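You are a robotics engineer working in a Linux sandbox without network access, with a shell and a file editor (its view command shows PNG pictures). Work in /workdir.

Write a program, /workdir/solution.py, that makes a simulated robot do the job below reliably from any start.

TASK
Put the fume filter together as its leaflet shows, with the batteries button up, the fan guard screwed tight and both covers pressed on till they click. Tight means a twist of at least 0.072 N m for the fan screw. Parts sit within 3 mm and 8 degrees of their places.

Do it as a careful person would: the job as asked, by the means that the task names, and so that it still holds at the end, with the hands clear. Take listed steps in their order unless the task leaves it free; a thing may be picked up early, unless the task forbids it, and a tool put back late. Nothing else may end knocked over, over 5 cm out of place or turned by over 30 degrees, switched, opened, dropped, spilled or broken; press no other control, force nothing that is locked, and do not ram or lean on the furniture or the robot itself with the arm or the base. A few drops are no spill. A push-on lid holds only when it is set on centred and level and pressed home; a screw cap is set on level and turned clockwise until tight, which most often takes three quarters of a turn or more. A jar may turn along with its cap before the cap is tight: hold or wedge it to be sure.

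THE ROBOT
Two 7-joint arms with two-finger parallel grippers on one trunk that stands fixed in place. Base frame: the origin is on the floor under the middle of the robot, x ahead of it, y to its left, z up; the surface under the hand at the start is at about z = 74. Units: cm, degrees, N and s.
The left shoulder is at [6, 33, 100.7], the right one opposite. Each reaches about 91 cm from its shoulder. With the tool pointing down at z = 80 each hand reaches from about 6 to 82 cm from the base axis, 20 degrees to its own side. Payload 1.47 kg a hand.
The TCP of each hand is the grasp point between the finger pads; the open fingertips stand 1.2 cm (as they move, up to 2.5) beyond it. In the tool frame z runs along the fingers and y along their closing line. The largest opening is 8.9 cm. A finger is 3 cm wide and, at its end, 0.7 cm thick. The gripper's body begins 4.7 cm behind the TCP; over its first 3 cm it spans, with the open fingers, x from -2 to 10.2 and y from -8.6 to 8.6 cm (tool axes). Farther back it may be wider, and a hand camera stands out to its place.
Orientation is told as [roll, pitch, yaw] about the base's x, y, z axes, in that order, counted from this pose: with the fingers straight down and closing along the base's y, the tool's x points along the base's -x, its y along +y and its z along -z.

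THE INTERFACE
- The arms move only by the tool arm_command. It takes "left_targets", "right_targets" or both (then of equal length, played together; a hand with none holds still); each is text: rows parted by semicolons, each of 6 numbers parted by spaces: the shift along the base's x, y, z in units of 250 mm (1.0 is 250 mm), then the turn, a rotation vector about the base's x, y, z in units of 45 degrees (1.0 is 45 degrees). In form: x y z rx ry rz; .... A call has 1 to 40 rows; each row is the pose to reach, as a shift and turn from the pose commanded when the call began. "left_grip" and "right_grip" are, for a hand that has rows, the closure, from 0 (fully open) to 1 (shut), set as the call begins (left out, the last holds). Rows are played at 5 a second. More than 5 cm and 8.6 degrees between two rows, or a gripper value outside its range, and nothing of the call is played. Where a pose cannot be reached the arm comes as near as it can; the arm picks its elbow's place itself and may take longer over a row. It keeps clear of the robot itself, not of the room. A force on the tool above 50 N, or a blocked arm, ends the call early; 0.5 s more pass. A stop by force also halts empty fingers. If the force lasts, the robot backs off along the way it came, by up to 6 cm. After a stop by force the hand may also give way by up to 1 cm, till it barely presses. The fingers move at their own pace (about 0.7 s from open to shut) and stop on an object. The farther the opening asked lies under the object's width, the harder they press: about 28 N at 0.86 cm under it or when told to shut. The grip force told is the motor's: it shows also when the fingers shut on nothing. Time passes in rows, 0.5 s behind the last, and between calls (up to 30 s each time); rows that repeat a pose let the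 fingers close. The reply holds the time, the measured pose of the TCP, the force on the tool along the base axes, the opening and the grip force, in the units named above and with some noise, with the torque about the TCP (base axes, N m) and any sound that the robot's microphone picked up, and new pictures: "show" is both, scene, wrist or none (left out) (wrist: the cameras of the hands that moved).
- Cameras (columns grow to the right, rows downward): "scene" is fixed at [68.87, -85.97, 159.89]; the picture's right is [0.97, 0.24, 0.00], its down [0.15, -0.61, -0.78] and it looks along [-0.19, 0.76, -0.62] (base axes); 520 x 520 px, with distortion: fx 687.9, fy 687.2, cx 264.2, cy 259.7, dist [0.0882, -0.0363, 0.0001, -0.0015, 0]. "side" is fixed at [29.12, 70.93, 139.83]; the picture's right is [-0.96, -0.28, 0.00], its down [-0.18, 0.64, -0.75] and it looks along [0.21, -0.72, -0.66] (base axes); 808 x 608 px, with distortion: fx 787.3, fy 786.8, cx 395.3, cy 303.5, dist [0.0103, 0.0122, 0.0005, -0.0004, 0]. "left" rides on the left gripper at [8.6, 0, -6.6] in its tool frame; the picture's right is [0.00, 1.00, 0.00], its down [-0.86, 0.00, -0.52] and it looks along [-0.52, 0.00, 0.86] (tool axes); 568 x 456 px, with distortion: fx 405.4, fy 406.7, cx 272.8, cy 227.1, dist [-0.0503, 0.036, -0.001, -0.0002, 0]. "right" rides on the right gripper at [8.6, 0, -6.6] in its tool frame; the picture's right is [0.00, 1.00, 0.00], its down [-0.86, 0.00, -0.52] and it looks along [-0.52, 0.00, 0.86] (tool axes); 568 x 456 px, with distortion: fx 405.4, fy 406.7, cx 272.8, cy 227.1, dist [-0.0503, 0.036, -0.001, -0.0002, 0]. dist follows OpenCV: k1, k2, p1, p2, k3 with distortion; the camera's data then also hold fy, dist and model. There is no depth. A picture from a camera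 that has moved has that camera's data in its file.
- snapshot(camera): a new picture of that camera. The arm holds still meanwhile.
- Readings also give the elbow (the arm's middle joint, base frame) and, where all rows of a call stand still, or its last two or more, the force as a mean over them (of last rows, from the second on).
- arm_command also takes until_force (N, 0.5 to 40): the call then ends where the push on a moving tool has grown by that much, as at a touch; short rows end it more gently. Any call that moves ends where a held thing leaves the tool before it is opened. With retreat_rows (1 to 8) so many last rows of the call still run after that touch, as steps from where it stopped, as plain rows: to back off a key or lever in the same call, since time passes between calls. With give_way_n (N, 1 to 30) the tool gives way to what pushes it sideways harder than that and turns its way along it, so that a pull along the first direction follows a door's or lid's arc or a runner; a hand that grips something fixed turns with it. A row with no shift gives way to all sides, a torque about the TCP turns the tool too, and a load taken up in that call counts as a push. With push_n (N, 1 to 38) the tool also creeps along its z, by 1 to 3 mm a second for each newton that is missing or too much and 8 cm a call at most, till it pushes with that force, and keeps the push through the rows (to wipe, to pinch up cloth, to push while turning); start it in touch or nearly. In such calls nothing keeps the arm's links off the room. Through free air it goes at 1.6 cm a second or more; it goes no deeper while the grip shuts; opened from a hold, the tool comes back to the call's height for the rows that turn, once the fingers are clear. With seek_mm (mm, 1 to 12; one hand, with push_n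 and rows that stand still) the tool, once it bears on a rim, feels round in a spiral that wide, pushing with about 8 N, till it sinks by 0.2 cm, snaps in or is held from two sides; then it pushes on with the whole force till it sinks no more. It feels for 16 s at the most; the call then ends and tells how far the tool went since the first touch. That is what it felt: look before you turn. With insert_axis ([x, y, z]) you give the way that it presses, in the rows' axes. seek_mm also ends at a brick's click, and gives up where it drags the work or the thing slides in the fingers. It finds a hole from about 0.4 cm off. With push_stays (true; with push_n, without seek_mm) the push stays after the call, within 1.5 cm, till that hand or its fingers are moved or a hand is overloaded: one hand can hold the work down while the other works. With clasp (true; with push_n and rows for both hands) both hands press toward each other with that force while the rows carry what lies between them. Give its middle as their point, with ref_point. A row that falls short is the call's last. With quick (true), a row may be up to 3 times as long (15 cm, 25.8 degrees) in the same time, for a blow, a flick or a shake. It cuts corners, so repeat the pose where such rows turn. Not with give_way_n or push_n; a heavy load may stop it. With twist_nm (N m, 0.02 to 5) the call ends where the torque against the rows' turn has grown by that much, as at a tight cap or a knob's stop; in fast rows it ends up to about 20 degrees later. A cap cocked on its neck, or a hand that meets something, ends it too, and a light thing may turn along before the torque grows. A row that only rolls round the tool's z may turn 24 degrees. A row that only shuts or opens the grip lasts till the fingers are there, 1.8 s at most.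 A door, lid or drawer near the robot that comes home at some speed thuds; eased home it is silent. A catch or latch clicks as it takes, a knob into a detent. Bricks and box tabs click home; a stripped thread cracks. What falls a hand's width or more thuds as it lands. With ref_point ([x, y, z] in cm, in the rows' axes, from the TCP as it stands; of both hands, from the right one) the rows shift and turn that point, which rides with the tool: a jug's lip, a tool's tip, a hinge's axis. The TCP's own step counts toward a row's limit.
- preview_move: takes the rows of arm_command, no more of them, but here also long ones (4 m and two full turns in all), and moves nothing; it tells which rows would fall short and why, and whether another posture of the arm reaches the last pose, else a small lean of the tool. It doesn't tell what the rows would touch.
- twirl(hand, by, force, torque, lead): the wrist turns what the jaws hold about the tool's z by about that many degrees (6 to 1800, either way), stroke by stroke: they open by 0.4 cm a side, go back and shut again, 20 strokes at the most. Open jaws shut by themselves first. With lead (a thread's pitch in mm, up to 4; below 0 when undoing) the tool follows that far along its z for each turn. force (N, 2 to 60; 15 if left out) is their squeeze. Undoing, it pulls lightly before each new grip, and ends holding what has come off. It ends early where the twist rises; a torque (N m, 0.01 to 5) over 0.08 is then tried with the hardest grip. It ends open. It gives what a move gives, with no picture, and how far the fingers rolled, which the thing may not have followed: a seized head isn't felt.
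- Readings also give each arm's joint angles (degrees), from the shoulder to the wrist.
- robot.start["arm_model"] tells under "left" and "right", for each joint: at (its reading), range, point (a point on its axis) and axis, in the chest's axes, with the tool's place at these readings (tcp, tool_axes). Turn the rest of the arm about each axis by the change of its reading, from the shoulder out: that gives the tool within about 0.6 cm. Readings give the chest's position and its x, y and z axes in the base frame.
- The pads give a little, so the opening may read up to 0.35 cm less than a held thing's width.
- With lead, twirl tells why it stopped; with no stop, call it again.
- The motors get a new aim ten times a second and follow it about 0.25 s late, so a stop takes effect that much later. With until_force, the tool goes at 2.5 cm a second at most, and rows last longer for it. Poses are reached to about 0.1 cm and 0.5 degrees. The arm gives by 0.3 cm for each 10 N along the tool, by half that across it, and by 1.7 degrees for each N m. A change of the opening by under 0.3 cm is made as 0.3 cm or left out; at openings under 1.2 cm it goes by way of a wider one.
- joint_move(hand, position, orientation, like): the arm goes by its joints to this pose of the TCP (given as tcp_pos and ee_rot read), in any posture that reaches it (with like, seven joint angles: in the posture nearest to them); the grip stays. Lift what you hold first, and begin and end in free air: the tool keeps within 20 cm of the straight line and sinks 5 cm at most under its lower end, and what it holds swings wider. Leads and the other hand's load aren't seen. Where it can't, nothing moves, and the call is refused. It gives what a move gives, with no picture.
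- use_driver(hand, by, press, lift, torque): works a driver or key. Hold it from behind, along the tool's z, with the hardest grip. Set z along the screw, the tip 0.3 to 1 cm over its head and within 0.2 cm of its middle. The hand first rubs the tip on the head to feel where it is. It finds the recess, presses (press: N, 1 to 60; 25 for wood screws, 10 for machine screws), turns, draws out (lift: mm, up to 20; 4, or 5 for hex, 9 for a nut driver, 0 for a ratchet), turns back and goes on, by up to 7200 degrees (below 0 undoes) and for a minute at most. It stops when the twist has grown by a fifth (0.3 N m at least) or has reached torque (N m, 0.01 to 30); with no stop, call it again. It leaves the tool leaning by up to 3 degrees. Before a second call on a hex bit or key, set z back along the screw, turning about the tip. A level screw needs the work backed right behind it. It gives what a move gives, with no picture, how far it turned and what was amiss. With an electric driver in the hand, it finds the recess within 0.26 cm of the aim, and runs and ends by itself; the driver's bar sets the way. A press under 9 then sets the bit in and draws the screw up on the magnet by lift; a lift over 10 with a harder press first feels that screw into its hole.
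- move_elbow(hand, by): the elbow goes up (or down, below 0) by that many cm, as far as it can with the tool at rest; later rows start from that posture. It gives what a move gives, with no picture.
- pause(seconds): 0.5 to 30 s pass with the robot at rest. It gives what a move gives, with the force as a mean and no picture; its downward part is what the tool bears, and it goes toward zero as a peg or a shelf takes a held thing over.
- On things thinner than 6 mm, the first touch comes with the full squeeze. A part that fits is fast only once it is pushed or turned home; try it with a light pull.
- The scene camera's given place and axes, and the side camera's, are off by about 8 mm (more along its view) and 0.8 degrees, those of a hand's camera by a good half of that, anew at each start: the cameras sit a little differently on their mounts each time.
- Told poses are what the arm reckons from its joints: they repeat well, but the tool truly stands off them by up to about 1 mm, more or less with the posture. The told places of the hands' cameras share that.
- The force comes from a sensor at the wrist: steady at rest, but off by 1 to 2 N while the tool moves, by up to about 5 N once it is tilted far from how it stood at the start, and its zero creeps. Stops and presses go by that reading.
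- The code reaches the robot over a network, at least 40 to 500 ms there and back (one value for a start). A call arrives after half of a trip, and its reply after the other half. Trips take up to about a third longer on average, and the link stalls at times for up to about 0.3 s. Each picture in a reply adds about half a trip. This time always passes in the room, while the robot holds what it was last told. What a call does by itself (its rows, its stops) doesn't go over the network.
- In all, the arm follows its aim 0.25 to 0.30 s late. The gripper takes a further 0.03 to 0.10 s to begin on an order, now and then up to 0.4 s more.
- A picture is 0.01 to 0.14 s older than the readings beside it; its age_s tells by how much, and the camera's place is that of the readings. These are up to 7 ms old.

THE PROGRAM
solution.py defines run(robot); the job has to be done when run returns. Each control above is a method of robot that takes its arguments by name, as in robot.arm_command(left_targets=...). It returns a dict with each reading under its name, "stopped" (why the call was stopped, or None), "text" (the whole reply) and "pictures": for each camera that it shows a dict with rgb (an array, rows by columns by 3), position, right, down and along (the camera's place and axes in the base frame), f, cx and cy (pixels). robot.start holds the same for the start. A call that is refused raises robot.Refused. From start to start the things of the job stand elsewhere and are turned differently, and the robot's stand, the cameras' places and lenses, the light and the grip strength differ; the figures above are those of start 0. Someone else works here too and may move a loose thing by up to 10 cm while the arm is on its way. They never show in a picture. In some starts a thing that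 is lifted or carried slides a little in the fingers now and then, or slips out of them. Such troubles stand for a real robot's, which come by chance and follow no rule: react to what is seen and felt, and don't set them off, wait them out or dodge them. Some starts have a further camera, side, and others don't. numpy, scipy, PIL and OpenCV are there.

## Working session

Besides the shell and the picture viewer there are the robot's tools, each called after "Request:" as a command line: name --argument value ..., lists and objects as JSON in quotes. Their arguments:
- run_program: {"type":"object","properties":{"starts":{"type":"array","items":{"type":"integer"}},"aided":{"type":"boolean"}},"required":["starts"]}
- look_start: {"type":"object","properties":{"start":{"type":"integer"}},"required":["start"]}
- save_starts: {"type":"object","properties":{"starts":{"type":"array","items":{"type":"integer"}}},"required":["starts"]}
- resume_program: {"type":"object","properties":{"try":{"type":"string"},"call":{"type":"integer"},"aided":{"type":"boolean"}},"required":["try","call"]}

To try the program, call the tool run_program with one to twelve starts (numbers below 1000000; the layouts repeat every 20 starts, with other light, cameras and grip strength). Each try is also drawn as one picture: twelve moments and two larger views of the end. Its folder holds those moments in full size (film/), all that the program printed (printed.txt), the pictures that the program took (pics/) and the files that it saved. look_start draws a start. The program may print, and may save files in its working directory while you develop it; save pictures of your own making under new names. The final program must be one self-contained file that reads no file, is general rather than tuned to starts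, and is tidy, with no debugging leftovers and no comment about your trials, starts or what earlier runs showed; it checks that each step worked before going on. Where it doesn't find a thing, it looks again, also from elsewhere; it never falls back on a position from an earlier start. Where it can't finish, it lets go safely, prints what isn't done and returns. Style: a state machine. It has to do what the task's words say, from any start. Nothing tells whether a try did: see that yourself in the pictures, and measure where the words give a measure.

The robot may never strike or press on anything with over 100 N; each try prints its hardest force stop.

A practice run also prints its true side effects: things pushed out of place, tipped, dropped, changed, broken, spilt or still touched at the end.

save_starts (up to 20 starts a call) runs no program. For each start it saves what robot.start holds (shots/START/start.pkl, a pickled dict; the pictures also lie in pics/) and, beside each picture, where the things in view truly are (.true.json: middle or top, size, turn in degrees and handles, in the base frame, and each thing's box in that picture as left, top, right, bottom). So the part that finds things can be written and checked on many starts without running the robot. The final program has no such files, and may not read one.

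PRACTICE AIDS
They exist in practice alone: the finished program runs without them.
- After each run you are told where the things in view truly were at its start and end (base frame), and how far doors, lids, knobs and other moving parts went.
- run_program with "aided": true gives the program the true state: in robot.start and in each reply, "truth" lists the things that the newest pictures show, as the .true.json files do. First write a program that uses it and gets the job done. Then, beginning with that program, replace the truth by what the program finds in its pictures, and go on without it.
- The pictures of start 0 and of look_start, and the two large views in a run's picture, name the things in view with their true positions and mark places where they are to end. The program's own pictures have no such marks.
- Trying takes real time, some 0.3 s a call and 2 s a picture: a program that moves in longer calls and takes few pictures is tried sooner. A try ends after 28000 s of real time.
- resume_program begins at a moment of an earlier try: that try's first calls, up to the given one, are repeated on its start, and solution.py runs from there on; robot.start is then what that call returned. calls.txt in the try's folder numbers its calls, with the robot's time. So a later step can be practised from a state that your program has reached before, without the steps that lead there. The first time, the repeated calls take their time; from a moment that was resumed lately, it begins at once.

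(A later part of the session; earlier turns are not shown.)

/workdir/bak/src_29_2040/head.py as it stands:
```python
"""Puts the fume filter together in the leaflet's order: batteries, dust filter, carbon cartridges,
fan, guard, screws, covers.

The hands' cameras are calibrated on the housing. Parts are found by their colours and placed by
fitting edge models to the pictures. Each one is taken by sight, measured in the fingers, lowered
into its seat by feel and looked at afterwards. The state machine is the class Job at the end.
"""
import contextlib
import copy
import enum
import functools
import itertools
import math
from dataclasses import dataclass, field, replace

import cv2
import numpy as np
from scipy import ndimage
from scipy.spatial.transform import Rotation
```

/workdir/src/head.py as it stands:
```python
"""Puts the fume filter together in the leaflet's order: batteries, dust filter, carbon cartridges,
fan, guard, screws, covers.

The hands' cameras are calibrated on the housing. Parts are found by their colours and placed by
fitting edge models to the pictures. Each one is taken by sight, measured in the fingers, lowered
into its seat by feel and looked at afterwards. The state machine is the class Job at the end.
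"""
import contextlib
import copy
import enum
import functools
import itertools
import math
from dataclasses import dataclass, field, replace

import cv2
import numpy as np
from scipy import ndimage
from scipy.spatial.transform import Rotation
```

Request:
run_program --starts '[107,108,109,110,111,112,113,114,116,117,118,119]' --aided true

```text
start 107: the program ran to its end; ended at 2540 s after 1143 calls; force stops 0; side effects: none; picture: runs/056_start107/film.png
truly, at the start (base frame, cm): green battery middle [66.3, -24.9, 77.5], turned 17.0 degrees; green battery middle [65.5, 3.4, 77.5], turned 36.0 degrees; yellow dust filter middle [50.5, 19.0, 77.5], turned -90.0 degrees; carbon cartridge middle [38.3, -4.0, 77.5], turned -175.0 degrees; carbon cartridge middle [45.7, 11.1, 77.5], turned -43.0 degrees; filter fan middle [46.5, -6.5, 75.6], turned 1.0 degrees; fan guard middle [66.7, -38.0, 75.3], turned -78.0 degrees; fan screw middle [45.4, -18.5, 75.2], turned -138.0 degrees; fan screw middle [63.6, -4.0, 75.2], turned 72.0 degrees; green battery cover middle [64.8, 18.2, 76.1], turned -5.0 degrees; blue cartridge cover middle [42.4, 20.5, 76.1], turned 168.0 degrees; stubby screwdriver middle [47.0, -33.6, 79.7], turned 95.0 degrees; fume filter housing middle [56.5, -7.5, 76.9], turned -90.0 degrees; fume filter parts board middle [51.0, -7.5, 75.9], turned -90.0 degrees; fume filter leaflet middle [81.2, -9.7, 87.3], turned -87.0 degrees; folded teal t-shirt middle [52.6, 44.1, 76.9], turned -89.0 degrees
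truly, at the end (base frame, cm): green battery middle [57.5, 0.0, 77.9], turned 12.0 degrees; green battery middle [55.1, 0.0, 77.9], turned 99.0 degrees; yellow dust filter middle [56.3, -3.0, 77.9], turned -90.0 degrees; carbon cartridge middle [56.3, -7.1, 77.9], turned 90.0 degrees; carbon cartridge middle [56.3, -4.9, 77.9], turned -90.0 degrees; filter fan middle [56.3, -12.9, 79.2], turned -89.0 degrees; fan guard middle [56.4, -12.9, 79.8], turned -89.0 degrees; fan screw middle [53.6, -12.9, 79.4], turned 59.0 degrees; fan screw middle [59.0, -12.9, 79.4], turned 155.0 degrees; green battery cover middle [56.3, 0.0, 79.7], turned 90.0 degrees; blue cartridge cover middle [56.3, -5.3, 79.7], turned -90.0 degrees; stubby screwdriver middle [46.8, -33.7, 79.7], turned 66.0 degrees; folded teal t-shirt middle [52.6, 44.1, 76.9], turned -89.0 degrees
fit, battery: the part has left the fingers
fit, battery: the part has left the fingers
fit, carbon cartridge: the part has left the fingers
take, fan: the part is not where it was
fit, screw: the part has left the fingers
fit, screw: the part has left the fingers
drive, screwdriver: the part has left the fingers
fit, green cover: the part has left the fingers
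The fume filter is put together.

start 108: the simulator could not run this start; take another

start 109: the program did not end by itself; ended at 123 s after 67 calls; force stops 0; side effects: none; picture: runs/056_start109/film.png
truly, at the start (base frame, cm): green battery middle [41.9, 9.8, 77.5], turned -111.0 degrees; green battery middle [61.6, 27.0, 77.5], turned 136.0 degrees; yellow dust filter middle [45.5, 34.0, 77.5], turned -90.0 degrees; carbon cartridge middle [43.9, 27.1, 77.5], turned 38.0 degrees; carbon cartridge middle [33.8, 28.6, 77.5], turned 153.0 degrees; filter fan middle [32.2, -7.2, 75.6], turned 0.0 degrees; fan guard middle [54.0, -24.7, 75.3], turned -168.0 degrees; fan screw middle [46.5, -7.9, 75.2], turned -39.0 degrees; fan screw middle [34.3, -0.6, 75.2], turned 130.0 degrees; green battery cover middle [32.3, 36.2, 76.1], turned 55.0 degrees; blue cartridge cover middle [31.2, 12.7, 76.1], turned 150.0 degrees; stubby screwdriver middle [42.0, -18.7, 79.7], turned 95.0 degrees; fume filter housing middle [51.5, 7.5, 76.9], turned -90.0 degrees; fume filter parts board middle [46.0, 7.5, 75.9], turned -90.0 degrees; folded teal t-shirt middle [47.6, 59.1, 76.9], turned -89.0 degrees; folded teal t-shirt middle [49.3, 59.6, 74.9], turned -91.0 degrees
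truly, at the end (base frame, cm): green battery middle [41.9, 9.8, 77.5], turned -111.0 degrees; green battery middle [61.6, 27.0, 77.5], turned 136.0 degrees; yellow dust filter middle [45.5, 34.0, 77.5], turned -90.0 degrees; carbon cartridge middle [43.9, 27.1, 77.5], turned 38.0 degrees; carbon cartridge middle [33.8, 28.6, 77.5], turned 153.0 degrees; filter fan middle [32.2, -7.2, 75.6], turned 0.0 degrees; fan guard middle [54.0, -24.7, 75.3], turned -168.0 degrees; fan screw middle [46.5, -7.9, 75.2], turned -39.0 degrees; fan screw middle [34.3, -0.6, 75.2], turned 130.0 degrees; green battery cover middle [32.3, 36.2, 76.1], turned 55.0 degrees; blue cartridge cover middle [31.2, 12.7, 76.1], turned 150.0 degrees; stubby screwdriver middle [42.0, -18.7, 79.7], turned 95.0 degrees; fume filter housing middle [51.5, 7.5, 76.9], turned -90.0 degrees; fume filter leaflet middle [76.4, 2.4, 87.3], turned -89.0 degrees; folded teal t-shirt middle [47.6, 59.1, 76.9], turned -89.0 degrees; fume filter parts board middle [46.0, 7.5, 75.9], turned -90.0 degrees

start 110: the simulator could not run this start; take another

start 111: the program did not end by itself; ended at 99 s after 59 calls; force stops 0; side effects: none; picture: runs/056_start111/film.png
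truly, at the start (base frame, cm): green battery middle [48.6, 16.1, 77.5], turned -5.0 degrees; green battery middle [51.5, 20.3, 77.5], turned 160.0 degrees; yellow dust filter middle [60.5, 34.0, 77.5], turned -90.0 degrees; carbon cartridge middle [69.2, 34.9, 77.5], turned 156.0 degrees; carbon cartridge middle [56.1, 13.9, 77.5], turned 121.0 degrees; filter fan middle [69.3, -12.1, 75.6], turned 91.0 degrees; fan guard middle [73.9, -24.4, 75.3], turned 164.0 degrees; fan screw middle [53.4, 25.6, 75.2], turned 126.0 degrees; fan screw middle [68.3, -7.2, 75.2], turned 3.0 degrees; green battery cover middle [51.4, 33.3, 76.1], turned 45.0 degrees; blue cartridge cover middle [56.9, 5.4, 76.1], turned 85.0 degrees; stubby screwdriver middle [57.0, -18.6, 79.7], turned 95.0 degrees; fume filter parts board middle [61.0, 7.5, 75.9], turned -90.0 degrees; fume filter housing middle [66.5, 7.5, 76.9], turned -90.0 degrees
truly, at the end (base frame, cm): green battery middle [48.6, 16.1, 77.5], turned -5.0 degrees; green battery middle [51.5, 20.3, 77.5], turned 160.0 degrees; yellow dust filter middle [60.5, 34.0, 77.5], turned -90.0 degrees; carbon cartridge middle [69.2, 34.9, 77.5], turned 156.0 degrees; carbon cartridge middle [56.1, 13.9, 77.5], turned 121.0 degrees; filter fan middle [69.3, -12.1, 75.6], turned 91.0 degrees; fan guard middle [73.9, -24.4, 75.3], turned 164.0 degrees; fan screw middle [53.4, 25.6, 75.2], turned 126.0 degrees; fan screw middle [68.3, -7.2, 75.2], turned 3.0 degrees; green battery cover middle [51.4, 33.3, 76.1], turned 45.0 degrees; blue cartridge cover middle [56.9, 5.4, 76.1], turned 85.0 degrees

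start 112: the program ran to its end; ended at 1860 s after 868 calls; force stops 0; side effects: none; picture: runs/056_start112/film.png
truly, at the start (base frame, cm): green battery middle [45.9, 11.2, 77.5], turned 175.0 degrees; green battery middle [31.0, 8.1, 77.5], turned 109.0 degrees; yellow dust filter middle [45.5, 24.0, 77.5], turned -90.0 degrees; carbon cartridge middle [38.3, -8.8, 77.5], turned -176.0 degrees; carbon cartridge middle [41.7, 15.4, 77.5], turned 21.0 degrees; filter fan middle [59.7, -17.3, 75.6], turned -105.0 degrees; fan guard middle [60.5, -32.2, 75.3], turned 172.0 degrees; fan screw middle [63.1, -11.4, 74.8], turned -12.0 degrees; fan screw middle [31.5, -8.3, 75.2], turned -179.0 degrees; green battery cover middle [56.0, 19.6, 76.1], turned 30.0 degrees; blue cartridge cover middle [30.1, -2.0, 76.1], turned -124.0 degrees; stubby screwdriver middle [42.0, -28.7, 79.7], turned 95.0 degrees; fume filter housing middle [51.5, -2.5, 76.9], turned -90.0 degrees; fume filter parts board middle [46.0, -2.5, 75.9], turned -90.0 degrees; folded teal t-shirt middle [47.6, 49.1, 76.9], turned -89.0 degrees; folded teal t-shirt middle [49.3, 49.6, 74.9], turned -91.0 degrees
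truly, at the end (base frame, cm): green battery middle [50.3, 5.0, 77.9], turned -108.0 degrees; green battery middle [52.8, 5.0, 77.9], turned 122.0 degrees; yellow dust filter middle [51.5, 2.0, 77.9], turned -90.0 degrees; carbon cartridge middle [51.5, -2.1, 77.9], turned -90.0 degrees; carbon cartridge middle [51.5, 0.1, 77.9], turned 90.0 degrees; filter fan middle [51.5, -7.9, 79.2], turned -90.0 degrees; fan guard middle [51.6, -7.9, 79.8], turned -90.0 degrees; fan screw middle [48.9, -7.9, 79.4], turned 153.0 degrees; fan screw middle [54.3, -7.9, 79.4], turned 141.0 degrees; green battery cover middle [51.5, 5.0, 79.7], turned 90.0 degrees; blue cartridge cover middle [51.6, -0.3, 79.7], turned -90.0 degrees; folded teal t-shirt middle [47.6, 49.1, 76.9], turned -89.0 degrees; stubby screwdriver middle [42.1, -28.7, 79.7], turned 95.0 degrees; folded teal t-shirt middle [49.3, 49.6, 74.9], turned -91.0 degrees
fit, battery: the part has left the fingers
fit, battery: the part has left the fingers
fit, fan: the part has left the fingers
take, fan: the fingers missed the part
fit, screw: the part has left the fingers
take, screw: the fingers missed the part
set_down, screw: the part has left the fingers
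The fume filter is put together.

start 113: the program ran to its end; ended at 2820 s after 1299 calls; force stops 0; side effects: none; picture: runs/056_start113/film.png
truly, at the start (base frame, cm): green battery middle [51.7, -6.4, 77.5], turned -9.0 degrees; green battery middle [48.2, 15.4, 77.5], turned 160.0 degrees; yellow dust filter middle [50.5, 34.0, 77.5], turned -90.0 degrees; carbon cartridge middle [70.7, 33.7, 76.6], turned -87.0 degrees; carbon cartridge middle [35.0, 26.4, 77.5], turned -19.0 degrees; filter fan middle [41.5, -2.4, 75.6], turned 124.0 degrees; fan guard middle [63.0, -21.3, 75.3], turned 77.0 degrees; fan screw middle [65.7, -12.2, 75.2], turned -37.0 degrees; fan screw middle [66.5, 7.9, 75.2], turned -160.0 degrees; green battery cover middle [43.8, 23.1, 76.1], turned 69.0 degrees; blue cartridge cover middle [35.6, 13.2, 76.1], turned 24.0 degrees; stubby screwdriver middle [47.0, -18.6, 79.7], turned 95.0 degrees; fume filter housing middle [56.5, 7.5, 76.9], turned -90.0 degrees; fume filter parts board middle [51.0, 7.5, 75.9], turned -90.0 degrees; folded teal t-shirt middle [52.6, 59.1, 76.9], turned -89.0 degrees; folded teal t-shirt middle [54.3, 59.6, 74.9], turned -91.0 degrees
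truly, at the end (base frame, cm): green battery middle [55.3, 14.9, 77.9], turned -13.0 degrees; green battery middle [57.8, 14.9, 77.9], turned 166.0 degrees; carbon cartridge middle [56.5, 7.8, 77.9], turned -90.0 degrees; carbon cartridge middle [56.5, 10.0, 77.9], turned -90.0 degrees; filter fan middle [56.5, 1.9, 79.2], turned 90.0 degrees; fan guard middle [56.5, 2.0, 79.8], turned 90.0 degrees; fan screw middle [59.3, 2.0, 79.4], turned 153.0 degrees; fan screw middle [53.9, 2.0, 79.4], turned 97.0 degrees; green battery cover middle [56.5, 14.9, 79.7], turned 90.0 degrees; blue cartridge cover middle [56.6, 9.6, 79.7], turned -90.0 degrees; folded teal t-shirt middle [52.6, 59.1, 76.9], turned -89.0 degrees; folded teal t-shirt middle [54.3, 59.6, 74.9], turned -91.0 degrees; stubby screwdriver middle [47.2, -18.4, 79.7], turned 79.0 degrees
fit, battery: the part has left the fingers
set_down, battery: the part has left the fingers
fit, yellow filter: the part has left the fingers
fit, carbon cartridge: the part has left the fingers
take, carbon cartridge: the fingers missed the part
set_down, carbon cartridge: the arm finds no way
set_down, carbon cartridge: the part has left the fingers
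fit, fan: the part has left the fingers
fit, fan guard: the part has left the fingers
fit, screw: the part has left the fingers
drive, screwdriver: the part has left the fingers
fit, green cover: the part has left the fingers
The fume filter is put together.

start 114: the program ran to its end; ended at 2355 s after 1160 calls; force stops 0; side effects: none; picture: runs/056_start114/film.png
truly, at the start (base frame, cm): green battery middle [74.7, 3.9, 76.4], turned -135.0 degrees; green battery middle [70.2, -3.4, 77.5], turned 25.0 degrees; yellow dust filter middle [55.5, 34.0, 77.5], turned -90.0 degrees; carbon cartridge middle [48.9, 19.0, 77.5], turned -180.0 degrees; carbon cartridge middle [54.2, 1.4, 77.5], turned 28.0 degrees; filter fan middle [42.7, -2.8, 75.6], turned -51.0 degrees; fan guard middle [68.2, -21.4, 75.3], turned 23.0 degrees; fan screw middle [48.9, -12.3, 75.2], turned -117.0 degrees; fan screw middle [60.8, -3.9, 75.2], turned 7.0 degrees; green battery cover middle [73.5, 32.9, 75.9], turned -75.0 degrees; blue cartridge cover middle [40.1, 29.0, 76.1], turned 103.0 degrees; stubby screwdriver middle [52.0, -18.7, 79.7], turned 95.0 degrees; fume filter parts board middle [56.0, 7.5, 75.9], turned -90.0 degrees; fume filter housing middle [61.5, 7.5, 76.9], turned -90.0 degrees
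truly, at the end (base frame, cm): green battery middle [60.3, 14.9, 77.9], turned 7.0 degrees; green battery middle [62.7, 14.9, 77.9], turned 40.0 degrees; yellow dust filter middle [58.7, 23.3, 77.5], turned -91.0 degrees; carbon cartridge middle [61.5, 10.0, 77.9], turned -90.0 degrees; carbon cartridge middle [61.5, 7.8, 77.9], turned 90.0 degrees; filter fan middle [61.5, 2.0, 79.2], turned -91.0 degrees; fan guard middle [61.5, 2.0, 79.8], turned -92.0 degrees; fan screw middle [64.2, 2.0, 79.4], turned 94.0 degrees; fan screw middle [58.8, 2.0, 79.4], turned 21.0 degrees; green battery cover middle [61.5, 14.9, 79.7], turned -90.0 degrees; blue cartridge cover middle [61.5, 9.6, 79.7], turned 90.0 degrees; folded teal t-shirt middle [57.7, 59.1, 76.9], turned -89.0 degrees; folded teal t-shirt middle [59.4, 59.6, 74.9], turned -91.0 degrees
set_down, battery: the part has left the fingers
fit, yellow filter: the part has left the fingers
fit, fan: the part has left the fingers
fit, fan guard: the part has left the fingers
fit, screw: the part has left the fingers
set_down, screw: the part has left the fingers
set_down, screw: the part has left the fingers
fit, screw: the part has left the fingers
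take, screw: the fingers missed the part
drive, screwdriver: the part has left the fingers
take, screwdriver: the fingers missed the part
set_down, green cover: the part has left the fingers
The fume filter is put together.

start 116: the program ran to its end; ended at 1639 s after 683 calls; force stops 0; side effects: none; picture: runs/056_start116/film.png
truly, at the start (base frame, cm): green battery middle [60.0, 2.4, 76.3], turned 19.0 degrees; green battery middle [54.9, 14.8, 77.5], turned 153.0 degrees; yellow dust filter middle [40.5, 24.0, 77.5], turned -90.0 degrees; carbon cartridge middle [54.2, -7.5, 77.5], turned 129.0 degrees; carbon cartridge middle [30.1, 13.2, 77.5], turned -1.0 degrees; filter fan middle [52.0, -18.2, 75.6], turned -26.0 degrees; fan guard middle [57.7, -31.8, 75.2], turned 28.0 degrees; fan screw middle [39.5, 15.5, 75.2], turned -178.0 degrees; fan screw middle [30.8, -4.2, 75.2], turned -89.0 degrees; green battery cover middle [59.3, 26.2, 75.6], turned 7.0 degrees; blue cartridge cover middle [31.1, -10.9, 76.1], turned 54.0 degrees; stubby screwdriver middle [37.0, -28.7, 79.7], turned 95.0 degrees; fume filter housing middle [46.5, -2.5, 76.9], turned -90.0 degrees; fume filter parts board middle [41.0, -2.5, 75.9], turned -90.0 degrees; fume filter leaflet middle [70.6, -3.7, 87.3], turned -88.0 degrees
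truly, at the end (base frame, cm): green battery middle [45.3, 5.0, 77.9], turned -160.0 degrees; green battery middle [47.7, 4.9, 77.9], turned 142.0 degrees; yellow dust filter middle [46.5, 1.9, 77.9], turned -90.0 degrees; carbon cartridge middle [46.5, -2.1, 77.9], turned 90.0 degrees; carbon cartridge middle [29.2, 5.0, 75.7], turned 2.0 degrees; filter fan middle [38.9, -0.7, 75.6], turned -90.0 degrees; fan guard middle [28.5, -23.1, 75.3], turned 90.0 degrees; fan screw middle [39.5, 15.5, 75.2], turned -178.0 degrees; fan screw middle [30.8, -4.2, 75.2], turned -89.0 degrees; green battery cover middle [59.4, 26.2, 75.6], turned 7.0 degrees; blue cartridge cover middle [31.1, -10.9, 76.1], turned 54.0 degrees; folded teal t-shirt middle [42.6, 49.1, 76.9], turned -89.0 degrees; stubby screwdriver middle [37.0, -28.7, 79.7], turned 95.0 degrees; folded teal t-shirt middle [44.3, 49.6, 74.9], turned -91.0 degrees
fit, battery: the part has left the fingers
set_down, battery: the part has left the fingers
fit, yellow filter: the part has left the fingers
fit, carbon cartridge: the part has left the fingers
fit, fan: the part has left the fingers
fit, fan guard: the part has left the fingers
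fit, fan guard: the arm was stopped on its way
set_down, fan guard: something is in the way
set_down, fan guard: something is in the way
set_down, fan guard: something is in the way
set_down, fan guard: something is in the way
set_down, fan guard: something is in the way
set_down, fan guard: something is in the way
set_down, fan guard: something is in the way
Not done: fan guard, screw, screw, screwdriver, blue cover, green cover, tightening a screw, tightening a screw

start 117: the program ran to its end; ended at 3441 s after 1499 calls; force stops 0; side effects: none; picture: runs/056_start117/film.png
truly, at the start (base frame, cm): green battery middle [31.0, 25.1, 77.5], turned -122.0 degrees; green battery middle [49.3, 15.0, 77.5], turned -31.0 degrees; yellow dust filter middle [45.5, 29.0, 77.5], turned -90.0 degrees; carbon cartridge middle [32.6, -7.2, 77.5], turned 16.0 degrees; carbon cartridge middle [30.4, -0.9, 77.5], turned 47.0 degrees; filter fan middle [41.4, -3.8, 75.6], turned -113.0 degrees; fan guard middle [55.3, -31.6, 75.1], turned 96.0 degrees; fan screw middle [60.2, -3.8, 75.2], turned 5.0 degrees; fan screw middle [37.3, 5.8, 75.2], turned -70.0 degrees; green battery cover middle [60.8, 25.6, 76.1], turned -169.0 degrees; blue cartridge cover middle [36.6, 14.9, 76.1], turned 46.0 degrees; stubby screwdriver middle [42.0, -23.7, 79.7], turned 95.0 degrees; fume filter housing middle [51.5, 2.5, 76.9], turned -90.0 degrees; fume filter parts board middle [46.0, 2.5, 75.9], turned -90.0 degrees
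truly, at the end (base frame, cm): green battery middle [50.1, 9.8, 77.9], turned -54.0 degrees; green battery middle [52.5, 9.8, 77.9], turned -33.0 degrees; yellow dust filter middle [51.3, 6.8, 77.9], turned -90.0 degrees; carbon cartridge middle [51.3, 2.8, 77.9], turned 90.0 degrees; carbon cartridge middle [51.3, 5.0, 77.9], turned -90.0 degrees; filter fan middle [51.3, -3.0, 79.2], turned -90.0 degrees; fan guard middle [51.2, -3.0, 79.8], turned -90.0 degrees; fan screw middle [54.0, -3.0, 79.4], turned 94.0 degrees; fan screw middle [48.6, -3.0, 79.4], turned -176.0 degrees; green battery cover middle [60.7, 25.6, 76.1], turned -169.0 degrees; blue cartridge cover middle [36.5, 14.9, 76.1], turned 46.0 degrees; folded teal t-shirt middle [47.6, 54.1, 76.9], turned -89.0 degrees; folded teal t-shirt middle [49.3, 54.6, 74.9], turned -91.0 degrees; stubby screwdriver middle [41.9, -24.3, 79.7], turned -102.0 degrees
fit, yellow filter: the part has left the fingers
fit, carbon cartridge: the part has left the fingers
survey, carbon cartridge: the part is not found
survey, carbon cartridge: the part is not found
fit, fan: the part has left the fingers
set_down, fan guard: the part has left the fingers
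fit, screw: the part has left the fingers
fit, screw: the part has left the fingers
take, screw: the fingers missed the part
take, screw: the fingers missed the part
set_down, screw: the part has left the fingers
fit, screw: the part has left the fingers
drive, screwdriver: the part has left the fingers
WALL CAP
Not done: screwdriver, blue cover, green cover

start 118: the simulator could not run this start; take another

start 119: the simulator could not run this start; take another
```

```bash
cd /workdir; ls runs | tail -15; tail -5 runs/056_start109/log.txt; tail -3 runs/056_start111/log.txt; cat runs/056_start109/printed.txt | tail; cd tmp; cat lg; python3 dr.py '056_*'
```

```text
055_start24
055_start25
055_start26
056_start107
056_start108
056_start109
056_start110
056_start111
056_start112
056_start113
056_start114
056_start116
056_start117
056_start118
056_start119
  #63 t=112.0 r joint_mov n=1 {} p=[53.72, -28.65, 84.69] r=[-19.0, 9.5, -136.7] f=[-0.2, -0.3, -0.1] w=8.89 j=[-1, 16, -2, 118, 25, 57, -63]  
  #64 t=114.4 r joint_mov n=1 {} p=[53.46, -24.78, 85.09] r=[0.2, 10.0, -179.9] f=[-0.1, 0.1, -0.1] w=8.89 j=[14, 6, -3, 133, -3, 31, 13]  
  #65 look right
  #66 t=118.8 r joint_mov n=1 {} p=[54.96, -25.75, 84.97] r=[-0.1, 15.1, -45.1] f=[-0.3, -0.5, -0.4] w=8.89 j=[1, 20, 3, 110, 12, 60, -138]  
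  #67 look right
hole 0.5
in rack? [(array([14.8 , -8.46, -2.3 ]), np.float64(0.31)), (array([18.19, -8.45, -2.3 ]), np.float64(0.26))]
found screw [-18.36 -12.98  -3.24  23.9   81.53 -26.6 ] 0.71
#!/usr/bin/env python3
"""lg RUN a b [j] : compact calls and notes between calls a and b"""
import sys,re
run,a,b=sys.argv[1],int(sys.argv[2]),int(sys.argv[3]); n=0
for l in open(f'/workdir/runs/{run}/log.txt'):
    m=re.match(r'  #(\d+)',l)
    if m: n=int(m.group(1))
    if not a<=n<=b: continue
    if m and 'n' in sys.argv[4:]: continue
    l=re.sub(r"\{'stops so far[^}]*\}",'',l.rstrip())
    if 'j' not in sys.argv[4:]: l=re.sub(r' j=\[[^]]*\]','',l)
    for x,y in (('the force on the tool changed by as much as was asked','TOUCH'),('arm_comma ',''),("'until_force'",'uf'),(' (left hand)',''),(' (right hand)',''),(', ',' '),('np.float64',''),('array','')): l=l.replace(x,y)
    print(re.sub(r' t=\S+| \{\}','',re.sub(r' +',' ',l))[:190])
107 661 screw i84 SET84 i83 SET84 i83 FITr28 SUR FIT0
107 842 screwdriver i0 SET75s i0 FIT60 DRI0
056_start107 7 drops
056_start108 0 drops
056_start109 0 drops
056_start110 0 drops
056_start111 0 drops
112 309 fan i0 FIT0 !the_part i0 FIT0
112 595 screw i84 SET84 i84 SUR SET84 i84 FITr33 FIT0
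056_start112 5 drops
113 438 carbon cartridge i100 SUR SET45 i90 SET60 i90 SET45 i0 FIT0
113 974 screwdriver i100 FIT60 DRI0 SUR DRI0
056_start113 10 drops
114 727 screw i83 SET84 !the_part i84 SUR FITr28 FIT0
114 903 screwdriver WRONG0.5 SET60s !the_part i42 SET120s i78 FIT30 SUR DRI0
056_start114 10 drops
116 400 fan i4 FIT0 unseen1 unseen0 SUR unseen11 unseen14 i4 FIT0
116 558 fan guard i7 REV FIT0 !its_way !the_way !the_way !the_way !the_way !the_way !the_way !the_way
056_start116 6 drops
117 232 carbon cartridge unseen4 unseen4 SUR unseen12 unseen14 unseen18 !not_found SUR unseen1 unseen14 unseen17 !not_found SUR i83 SET35 i0 FIT0
117 483 fan unseen6 i36 FIT0
117 709 screw i84 SET84 WRONG2.1 SUR SET84 i83 FITr28 FIT0
117 1073 screw i84 SET84 i84 SUR FITr28 FIT0
117 1232 screwdriver unseen12 i90 SET75s i100 FIT30 DRI0 SUR DRI0
056_start117 9 drops
056_start118 0 drops
056_start119 0 drops
```

```bash
cd /workdir/tmp; ls -la ../runs/056_start109 ../runs/056_start108; tail -3 ../runs/056_start109/calls.txt; free -m; dmesg 2>/dev/null | tail -5; cat /sys/fs/cgroup/memory.events /sys/fs/cgroup/memory.max /sys/fs/cgroup/memory.peak 2>/dev/null; grep -n "^==" ../runs/056_start114/log.txt | grep -i -B1 -A2 yellow | head -40
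```

```text
../runs/056_start108:
total 284
drwxr-xr-x   4 agent agent   4096 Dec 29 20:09 .
drwxr-xr-x 144 agent agent   4096 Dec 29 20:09 ..
drwxr-xr-x   2 agent agent   4096 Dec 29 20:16 .link
-rw-r--r--   1 agent agent   6019 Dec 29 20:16 log.txt
drwxr-xr-x   2 agent agent   4096 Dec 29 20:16 pics
-rw-r--r--   1 agent agent      0 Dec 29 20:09 printed.txt
-rw-r--r--   1 agent agent 151212 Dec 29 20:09 solution.py
-rw-r--r--   1 agent agent  45450 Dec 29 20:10 states.pkl
-rw-r--r--   1 agent agent  62986 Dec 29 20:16 truth.pkl

../runs/056_start109:
total 1244
drwxr-xr-x   4 agent agent   4096 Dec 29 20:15 .
drwxr-xr-x 144 agent agent   4096 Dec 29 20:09 ..
-rw-r--r--   1 agent agent   1349 Jan  1  1970 calls.txt
drwxr-xr-x   2 agent agent   4096 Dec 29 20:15 film
-rw-r--r--   1 agent agent 975911 Jan  1  1970 film.png
-rw-r--r--   1 agent agent   6158 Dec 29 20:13 log.txt
drwxr-xr-x   2 agent agent   4096 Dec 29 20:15 pics
-rw-r--r--   1 agent agent      0 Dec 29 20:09 printed.txt
-rw-r--r--   1 agent agent 151212 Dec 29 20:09 solution.py
-rw-r--r--   1 agent agent  45455 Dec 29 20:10 states.pkl
-rw-r--r--   1 agent agent  62896 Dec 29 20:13 truth.pkl
65 114.7 s snapshot
66 118.8 s joint_move
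67 123.0 s snapshot
               total        used        free      shared  buff/cache   available
Mem:            3984         303        3746          13         117        3681
Swap:              0           0           0
385:== CHECK @265 battery setbacks=2.0 cpu=132 wall=1278
389:== PLAN @266 yellow filter setbacks=0 cpu=133 wall=1279
391:== TAKE @266 yellow filter setbacks=0 cpu=133 wall=1279
404:== FIT @275 yellow filter setbacks=0 cpu=133 wall=1293
409:== RECOVER @277 yellow filter setbacks=1 cpu=133 wall=1296
411:== LOCATE @278 yellow filter setbacks=1 cpu=133 wall=1297
423:== PLAN @287 carbon cartridge setbacks=0 cpu=134 wall=1312
425:== TAKE @287 carbon cartridge setbacks=0 cpu=134 wall=1312
```

View /workdir/runs/056_start114/film.png

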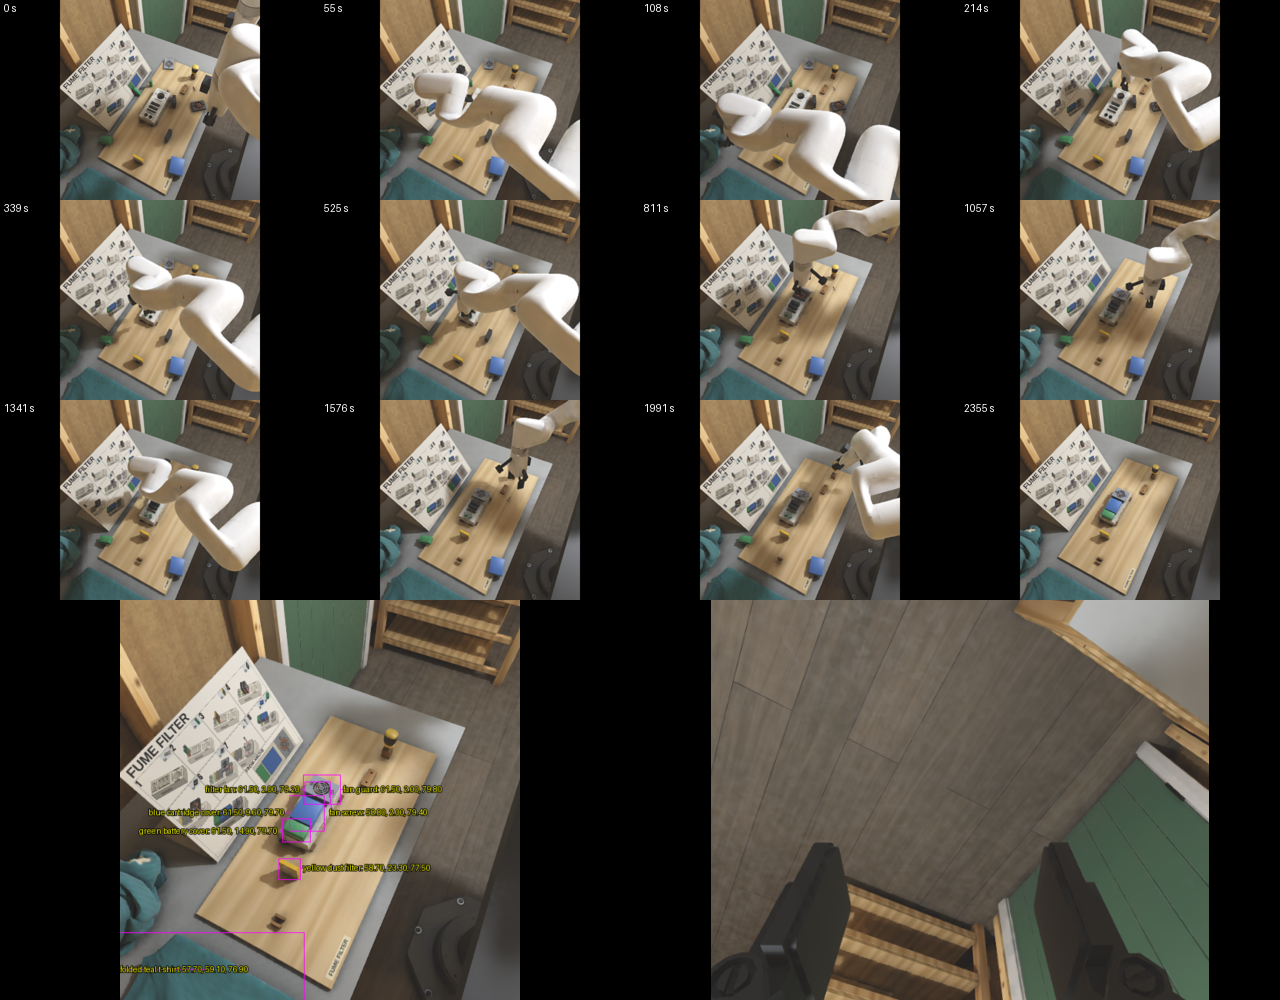

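```bash
cd /workdir/tmp; ./lg 056_start114 266 288; for s in 108 110 118 119 109 111; do echo $s; tail -2 ../runs/056_start$s/log.txt | cut -c1-150; grep "^==" ../runs/056_start$s/log.txt | tail -1; done; cat rp.py lib.py ov.py
```

```text
 #266 look left
housing [-0.03 0.03 0. 0. -0. -0.04] 0.93 363
seated? [-0.04 0. -0.01 0.55 -0.04 -0. ] 0.63
== PLAN @266 yellow filter setbacks=0 cpu=133 wall=1279
plan yellow filter left FIT tilt 0 w 4.6 6.4 cost 2.05 [-26.52 -5.99 -1.01 -0.1 0.13 179.87] [ -4.4 0. -0.6 -0. 0. 180. ]
== TAKE @266 yellow filter setbacks=0 cpu=133 wall=1279
 #267 l n=1 {'grip': 0.28} p=[60.27 14.89 86.5] r=[-0.7 0.9 179.6] f=[0.5 0.3 0.1] w=6.35
 #268 l joint_mov n=1 p=[60.3 14.81 86.56] r=[-0.8 1.0 179.6] f=[0.7 0.2 0.3] w=6.35
 #269 l joint_mov n=1 p=[55.65 34.03 87.51] r=[-0.2 0.1 89.7] f=[0.6 0.5 0.2] w=6.35
 #270 look left
sight [-0.13 -0.06 0. 0. -0. 0.68] 0.77
 #271 l n=7 {uf: 4} p=[55.55 34.01 81.51] r=[-0.1 0.1 90.2] f=[0.5 0.3 0.2] w=6.35
 #272 look left
sight [ 0.03 0.01 0.01 -0. 0. -0.62] 0.81
 #273 l n=1 {uf: 4} p=[55.59 34.05 81.09] r=[0.1 -0.3 89.8] f=[0.7 0.2 0.3] w=6.35
at take [-0.03 -0.03 -0.05 -0.08 -0.3 -0.13]
 #274 l n=1 {'grip': 0.584} p=[55.59 34.03 81.1] r=[0.1 -0.3 89.7] f=[0.8 0.3 0.5] w=4.59
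 #275 l n=2 p=[55.55 34.02 84.05] r=[0.1 -0.3 89.7] f=[0.6 0.2 -0.2] w=4.59
== FIT @275 yellow filter setbacks=0 cpu=133 wall=1293
 #276 l n=4 p=[58.44 23.42 87.03] r=[0.1 -0.4 89.8] f=[0.7 0.6 0.2] w=4.59
 #277 l n=3 {'grip': 0.416} p=[59.79 18.66 87.96] r=[0.1 -0.4 89.8] f=[0.7 0.3 0.2] w=5.21
DROP yellow filter [ -11.11 -1.79 5.89 -0.06 -0.25 -179.95]
TROUBLE the part has left the fingers
== RECOVER @277 yellow filter setbacks=1 cpu=133 wall=1296
 #278 l n=1 {'grip': 0.0} p=[59.77 18.56 88.0] r=[0.1 -0.3 89.7] f=[0.6 0.2 0.3] w=8.87
== LOCATE @278 yellow filter setbacks=1 cpu=133 wall=1297
 #279 l joint_mov n=1 p=[60.43 11.97 90.17] r=[0.1 0.2 0.0] f=[0.7 0.2 0.1] w=8.87
 #280 look left
 #281 l joint_mov n=1 p=[61.61 10.76 90.18] r=[0.2 0.1 90.2] f=[0.5 0.3 0.3] w=8.87
 #282 look left
 #283 l joint_mov n=1 p=[61.59 18.52 87.67] r=[0.2 49.9 90.2] f=[0.3 0.0 -0.2] w=8.87
 #284 look left
 #285 l joint_mov n=1 p=[61.36 15.23 88.98] r=[18.2 10.6 137.1] f=[0.2 0.3 0.1] w=8.87
 #286 l joint_mov n=1 p=[61.06 11.91 90.2] r=[-0.2 10.0 179.8] f=[0.6 -0.1 0.1] w=8.87
 #287 look left
housing [-0.03 -0.01 -0. -0. 0. 0.09] 0.92 1856
seated? [-0.06 0.08 0.18 -0.74 1.16 0.29] 0.41
== PLAN @287 carbon cartridge setbacks=0 cpu=134 wall=1312
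plan carbon cartridge left FIT tilt 0 w 4.6 6.4 cost 1.63 [-11.52 -12.6 -1. -0.02 -0.11 -89.85] [-2.5 0. -0.6 0. 0. 0. ]
== TAKE @287 carbon cartridge setbacks=0 cpu=134 wall=1312
 #288 l n=1 {'grip': 0.28} p=[61.09 11.9 90.23] r=[-0.2 10.1 179.8] f=[0.6 0.1 0.2] w=6.39
108
  #65 t=113.3 r joint_mov n=1 {} p=[55.64, -37.45, 84.87] r=[0.1, 14.9, -44.9] f=[0.3, 0.0, 0.0] w=8.87 j=[-12, 22, 3, 107, 9, 63, -148]  
  #66 look right
== SURVEY @31 battery setbacks=0 cpu=5 wall=56
110
found battery [  6.16 -15.68  -1.04  -0.01  -0.01  89.96] 0.6
found battery [ -4.92 -18.95  -1.04  -0.01  -0.01  85.12] 0.53
== SURVEY @31 battery setbacks=0 cpu=5 wall=51
118
  #67 t=96.2 r joint_mov n=1 {} p=[53.1, -30.25, 87.07] r=[-0.2, 15.0, -45.1] f=[0.1, 0.0, 0.1] w=8.89 j=[-2, 15, 1, 113, 11, 63, -142]  
  #68 look right
== SURVEY @32 battery setbacks=0 cpu=4 wall=47
119
inspect green cover (array([-26.05,  12.8 ,  -2.83,  -4.14,  12.15, 127.74]), np.float64(0.73))
TRUE True green cover off 0.2 tilt 11 mine 10 [-26.2  12.7  -2.9]
== SURVEY @32 battery setbacks=0 cpu=4 wall=54
109
  #66 t=118.8 r joint_mov n=1 {} p=[54.96, -25.75, 84.97] r=[-0.1, 15.1, -45.1] f=[-0.3, -0.5, -0.4] w=8.89 j=[1, 20, 3, 110, 12, 60, -138]  
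  #67 look right
== SURVEY @32 battery setbacks=0 cpu=6 wall=60
111
in rack? [(array([14.8 , -8.46, -2.3 ]), np.float64(0.31)), (array([18.19, -8.45, -2.3 ]), np.float64(0.26))]
found screw [-18.36 -12.98  -3.24  23.9   81.53 -26.6 ] 0.71
== SURVEY @32 battery setbacks=0 cpu=4 wall=51
"""replay helpers: states and views of a run"""
import sys,re; sys.path.insert(0,'/workdir/tmp')
from lib import *
import _all, ov
class Run:
    def __init__(s,name):
        s.name=name; s.P=ov.pics(name); s.lines=open(f'/workdir/runs/{name}/log.txt').read().splitlines()
        s.width={}; w={'r':OPEN,'l':OPEN}; s.hand={}; s.told={}; tl={}
        for l in s.lines:
            m=re.match(r'  #(\d+) t=\S+ (\w) .* w=([\d.]+)',l)
            if m:
                w[m.group(2)]=float(m.group(3)); p,r=(eval(re.search(r' %s=(\[.*?\])'%k,l).group(1)) for k in 'pr')
                tl[m.group(2)]=tool_of({'h_tcp_pos':p,'h_ee_rot':r},'h')
            m=re.match(r'  #(\d+) look (\w+)',l)
            if m: s.width[int(m.group(1))]=w[m.group(2)[0]]; s.hand[int(m.group(1))]=m.group(2); s.told[int(m.group(1))]=tl.get(m.group(2)[0])
        s.states=[]
        with open(f'/workdir/runs/{name}/states.pkl','rb') as f:
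            while True:
                try: s.states.append(pickle.load(f))
                except EOFError: break
    def job(s,call,state=None):
        n,st,blob=[x for x in s.states if x[0]<=call and state in (None,x[1])][-1]
        return Loader(io.BytesIO(blob)).load()
    def view(s,n,job):
        f=s.P[n]; p=json.load(open(f[:-4]+'.json')); p['rgb']=cv2.imread(f)[...,::-1]
        v=View(p,s.told[n],s.width[n],job.rig.arms[s.hand[n]].mount); v.name=n; return v
    def looks(s,a,b): return [n for n in sorted(s.P) if a<=n<=b]
    def spans(s,state):
        return [(x[0],y[0]) for x,y in zip(s.states,s.states[1:]) if x[1]==state]
    def noted(s,prefix):
        out=[];n=0
        for l in s.lines:
            m=re.match(r'  #(\d+)',l)
            if m: n=int(m.group(1))
            if l.startswith(prefix): out.append((n,l))
        return out
def tile(v,edges,pose,r=100,S=2,text='',screens=Boxes(),c=None):
    m=find_marks(v,edges,pose,2,screens+v.fingers())
    return ov.tile(bgr(v),v.project(place(pose,m.points)),v.project(pose[:3,3]) if c is None else c,r,S,f'{v.name} {text}')
import glob,sys,pickle,json,os
_src=''.join(open(f).read() for f in ['/workdir/src/head.py']+sorted(glob.glob('/workdir/src/[a-z]_*.py')))
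_src+=open('/workdir/tmp/dev.py').read()+'\ndef note(*a): VERBOSE[0] and print(*a)\ndef show(*a): pass\nVERBOSE=[False]\n'
open('/workdir/tmp/_all.py','w').write(_src)
from _all import *
from mont import mont
np.set_printoptions(precision=3,suppress=True,linewidth=200)
def tool_of(r,h):
    T=shift(*r[h+'_tcp_pos']); T[:3,:3]=Rotation.from_euler('xyz',r[h+'_ee_rot'],degrees=True).as_matrix()@DOWN[:3,:3]; return T
def bgr(v): return np.ascontiguousarray(v.rgb[...,::-1]).astype(np.uint8)
def load_views(run,mounts=None,width=OPEN):
    mounts=mounts if mounts is not None else {h:Mount() for h in HANDS}
    out=[]
    for f in sorted(glob.glob(f'/workdir/runs/{run}/pics/*.png'),key=lambda f:(int(os.path.basename(f).split('_')[0]),f)):
        n,h=os.path.basename(f)[:-4].split('_')
        if h not in HANDS or int(n)==0: continue
        p=json.load(open(f[:-4]+'.json')); p['rgb']=cv2.imread(f)[...,::-1]
        v=View(p,None,width,mounts[h]); v.hand=h; v.name=f'{n}{h[0]}'; out.append(v)
    return out
SHORT={'blue cartridge cover':'blue cover','carbon cartridge':'carbon','fan guard':'guard','fan screw':'screw','filter fan':'fan','fume filter housing':'H','fume filter parts board':'B','green battery':'battery','green battery cover':'green cover','stubby screwdriver':'driver','yellow dust filter':'yellow','fume filter leaflet':'L'}
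def truth(start):
    T={}
    for f in glob.glob(f'/workdir/shots/{start%20}/pics/*.true.json'):
        for t in json.load(open(f))['things']:
            if t['name'] in SHORT: T[(t['name'],tuple(t['centre']))]=dict(t,kind=SHORT[t['name']])
    return list(T.values())
def calibrated(run):
    cal=pickle.load(open('/workdir/tmp/cal2.pkl','rb'))
    return load_views(run,{h:Mount(*cal[run,h][:2]) for h in HANDS}),{h:cal[run,h][2] for h in HANDS}
def draw(v,edges,pose,im=None,S=1,col=(0,0,255),screens=Boxes()):
    im=cv2.resize(bgr(v),None,fx=S,fy=S,interpolation=cv2.INTER_CUBIC) if im is None else im
    m=find_marks(v,edges,pose,2,screens)
    for q in (v.project(place(pose,m.points))+.5)*S-.5: cv2.circle(im,tuple((q*16).astype(int)),12,col,-1,16,4)
    return im
def crop(im,c,r):
    return cv2.getRectSubPix(im,(2*r,2*r),(float(c[0]),float(c[1])))
def gamma(im,g=.7): return (255*(im/255.)**g).astype(np.uint8)
KIND={'driver':DRIVER,'battery':BATTERY,'yellow':FILTER,'carbon':CARTRIDGE,'fan':FAN,'guard':GUARD,'blue cover':BLUE_COVER,'green cover':GREEN_COVER,'screw':SCREW}
def world_of(st,rng=np.random.default_rng(0)):
    T=truth(st); w=World(); H=[t for t in T if t['kind']=='H'][0]['centre']
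    w.housing=shift(H[0],H[1],78.5)@turn(Z,-90); w.leaflet=w.housing@shift(0,14.0,TABLE_TOP)@turn(X,62)
    for t in T:
        if t['kind'] in KIND and 'size' in t and t['kind']!='driver':
            k=KIND[t['kind']]; P=shift(*t['centre'])@turn(Z,t['yaw'])
            if k is SCREW: P=shift(*t['centre'][:2],75.25)@turn(Z,rng.uniform(0,360))@turn(Y,83)
            elif k is BATTERY and t['tilt']>5: P=shift(*t['centre'])@turn(Z,0 if t['tilt']<80 else 180)@turn(Y,t['tilt'])
            elif k is CARTRIDGE and t['tilt']>5: P=P@turn(Y,t['tilt'])
            elif t['tilt']>5:
                c=place(inverse(w.housing),t['centre']); out=w.housing[:3,:3]@(X if abs(c[0])-33>c[1]-11 else Y)
                P=shift(*t['centre'])@turn(np.cross(Z,out),t['tilt'])@turn(Z,t['yaw'])
            w.parts.append(Part(k,P))
    return w

def state(path):
    H,active,housing,leaflet,parts,arms,calls=pickle.load(open('/workdir/runs/'+path,'rb'))
    return H,{h:Mount(c,t) for h,(c,t,_) in arms.items()},parts

def surveyed(st):
    run=os.path.basename(glob.glob(f'/workdir/runs/02[01]_start{st}')[0])
    H,out=pickle.load(open(f'/workdir/runs/{run}/cal.pkl','rb'))
    V=load_views(run,{h:Mount(*out[h][:4]) for h in HANDS})
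    w=World(); w.housing=H
    return w,V[7:11]+V[17:21],V[1:7]+V[11:17]
SURVEYED=[s for s in range(20) if s not in (10,11)]
def six(pose): return np.r_[pose[:3, 3], rotation_vector(pose)].round(2)
def closeups(st):
    V,H=calibrated(f'008_start{st}')
    for h in HANDS:
        vs=[v for v in V if v.hand==h]
        deck=place(H[h],[[(x,y,0) for x in range(-8,3) for y in (-3.3,3.3)]])
        vs[0].mount.white=np.median([v.sample(v.project(deck),v.tint)[0] for v in vs[:10] if v.inside(v.project(deck)).all()],(0,1))
        vs[0].mount.base=H['right']@inverse(H[h])
    w=World(); w.housing=H['right']; w.leaflet=w.housing@shift(0,14.5,TABLE_TOP)@turn(X,62)
    return w,V
"""ov.py run calls(a-b or a,b) [labels] [radius] [scale]: overlay crops"""
import sys,pickle,glob,cv2,numpy as np
def items(run):
    with open(f'/workdir/runs/{run}/shown.pkl','rb') as f:
        while True:
            try: yield pickle.load(f)
            except EOFError: return
def pics(run):
    import re,os
    looks=[int(m.group(1)) for l in open(f'/workdir/runs/{run}/log.txt') for m in [re.match(r'  #(\d+) look',l)] if m]
    files=sorted((f for f in glob.glob(f'/workdir/runs/{run}/pics/*.png') if not os.path.basename(f).startswith('000_')),key=lambda f:int(os.path.basename(f).split('_')[0]))
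    return dict(zip(looks,files[-len(looks):]))
def tile(im,pts,c,r,S,text):
    c=np.round(c if c is not None else (284,260)).astype(int); c=np.clip(c,r,np.array(im.shape[1::-1])-r)
    a=cv2.resize(im[c[1]-r:c[1]+r,c[0]-r:c[0]+r],None,fx=S,fy=S,interpolation=cv2.INTER_CUBIC); a=(255*(a/255.)**.75).astype(np.uint8)
    for q in (pts-(c-r)+.5)*S-.5: cv2.circle(a,tuple((q*16).astype(int)),12,(0,0,255),-1,16,4)
    cv2.putText(a,text,(3,14),0,.45,(0,255,255),1,16); return a
def grid(T,out='/workdir/tmp/m.png',W=1300):
    n=max(1,min(len(T),W//T[0].shape[1])); T=T+[np.zeros_like(T[0])]*(-len(T)%n)
    cv2.imwrite(out,np.vstack([np.hstack(T[i:i+n]) for i in range(0,len(T),n)]))
if __name__=='__main__':
    T=[]; r=int(sys.argv[1]); S=float(sys.argv[2])
    for spec in sys.argv[3:]:
        run,calls,*lab=spec.split(':'); P=pics(run)
        want=set()
        for c in calls.split(','): a,*b=map(int,c.split('-')); want|=set(range(a,(b or [a])[0]+1))
        seen=set()
        for n,label,pts,c,*_ in items(run):
            if n in want and (not lab or label in lab[0].split(',')): T.append(tile(cv2.imread(P[n]),pts,c,r,S,f'{run[9:]} {n} {label}')); seen.add(n)
        if not lab or 'raw' in lab[0]: T+=[tile(cv2.imread(P[n]),np.zeros((0,2)),None,r,S,f'{run[9:]} {n}') for n in sorted(want) if n in P and n not in seen]
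    grid(T)
```

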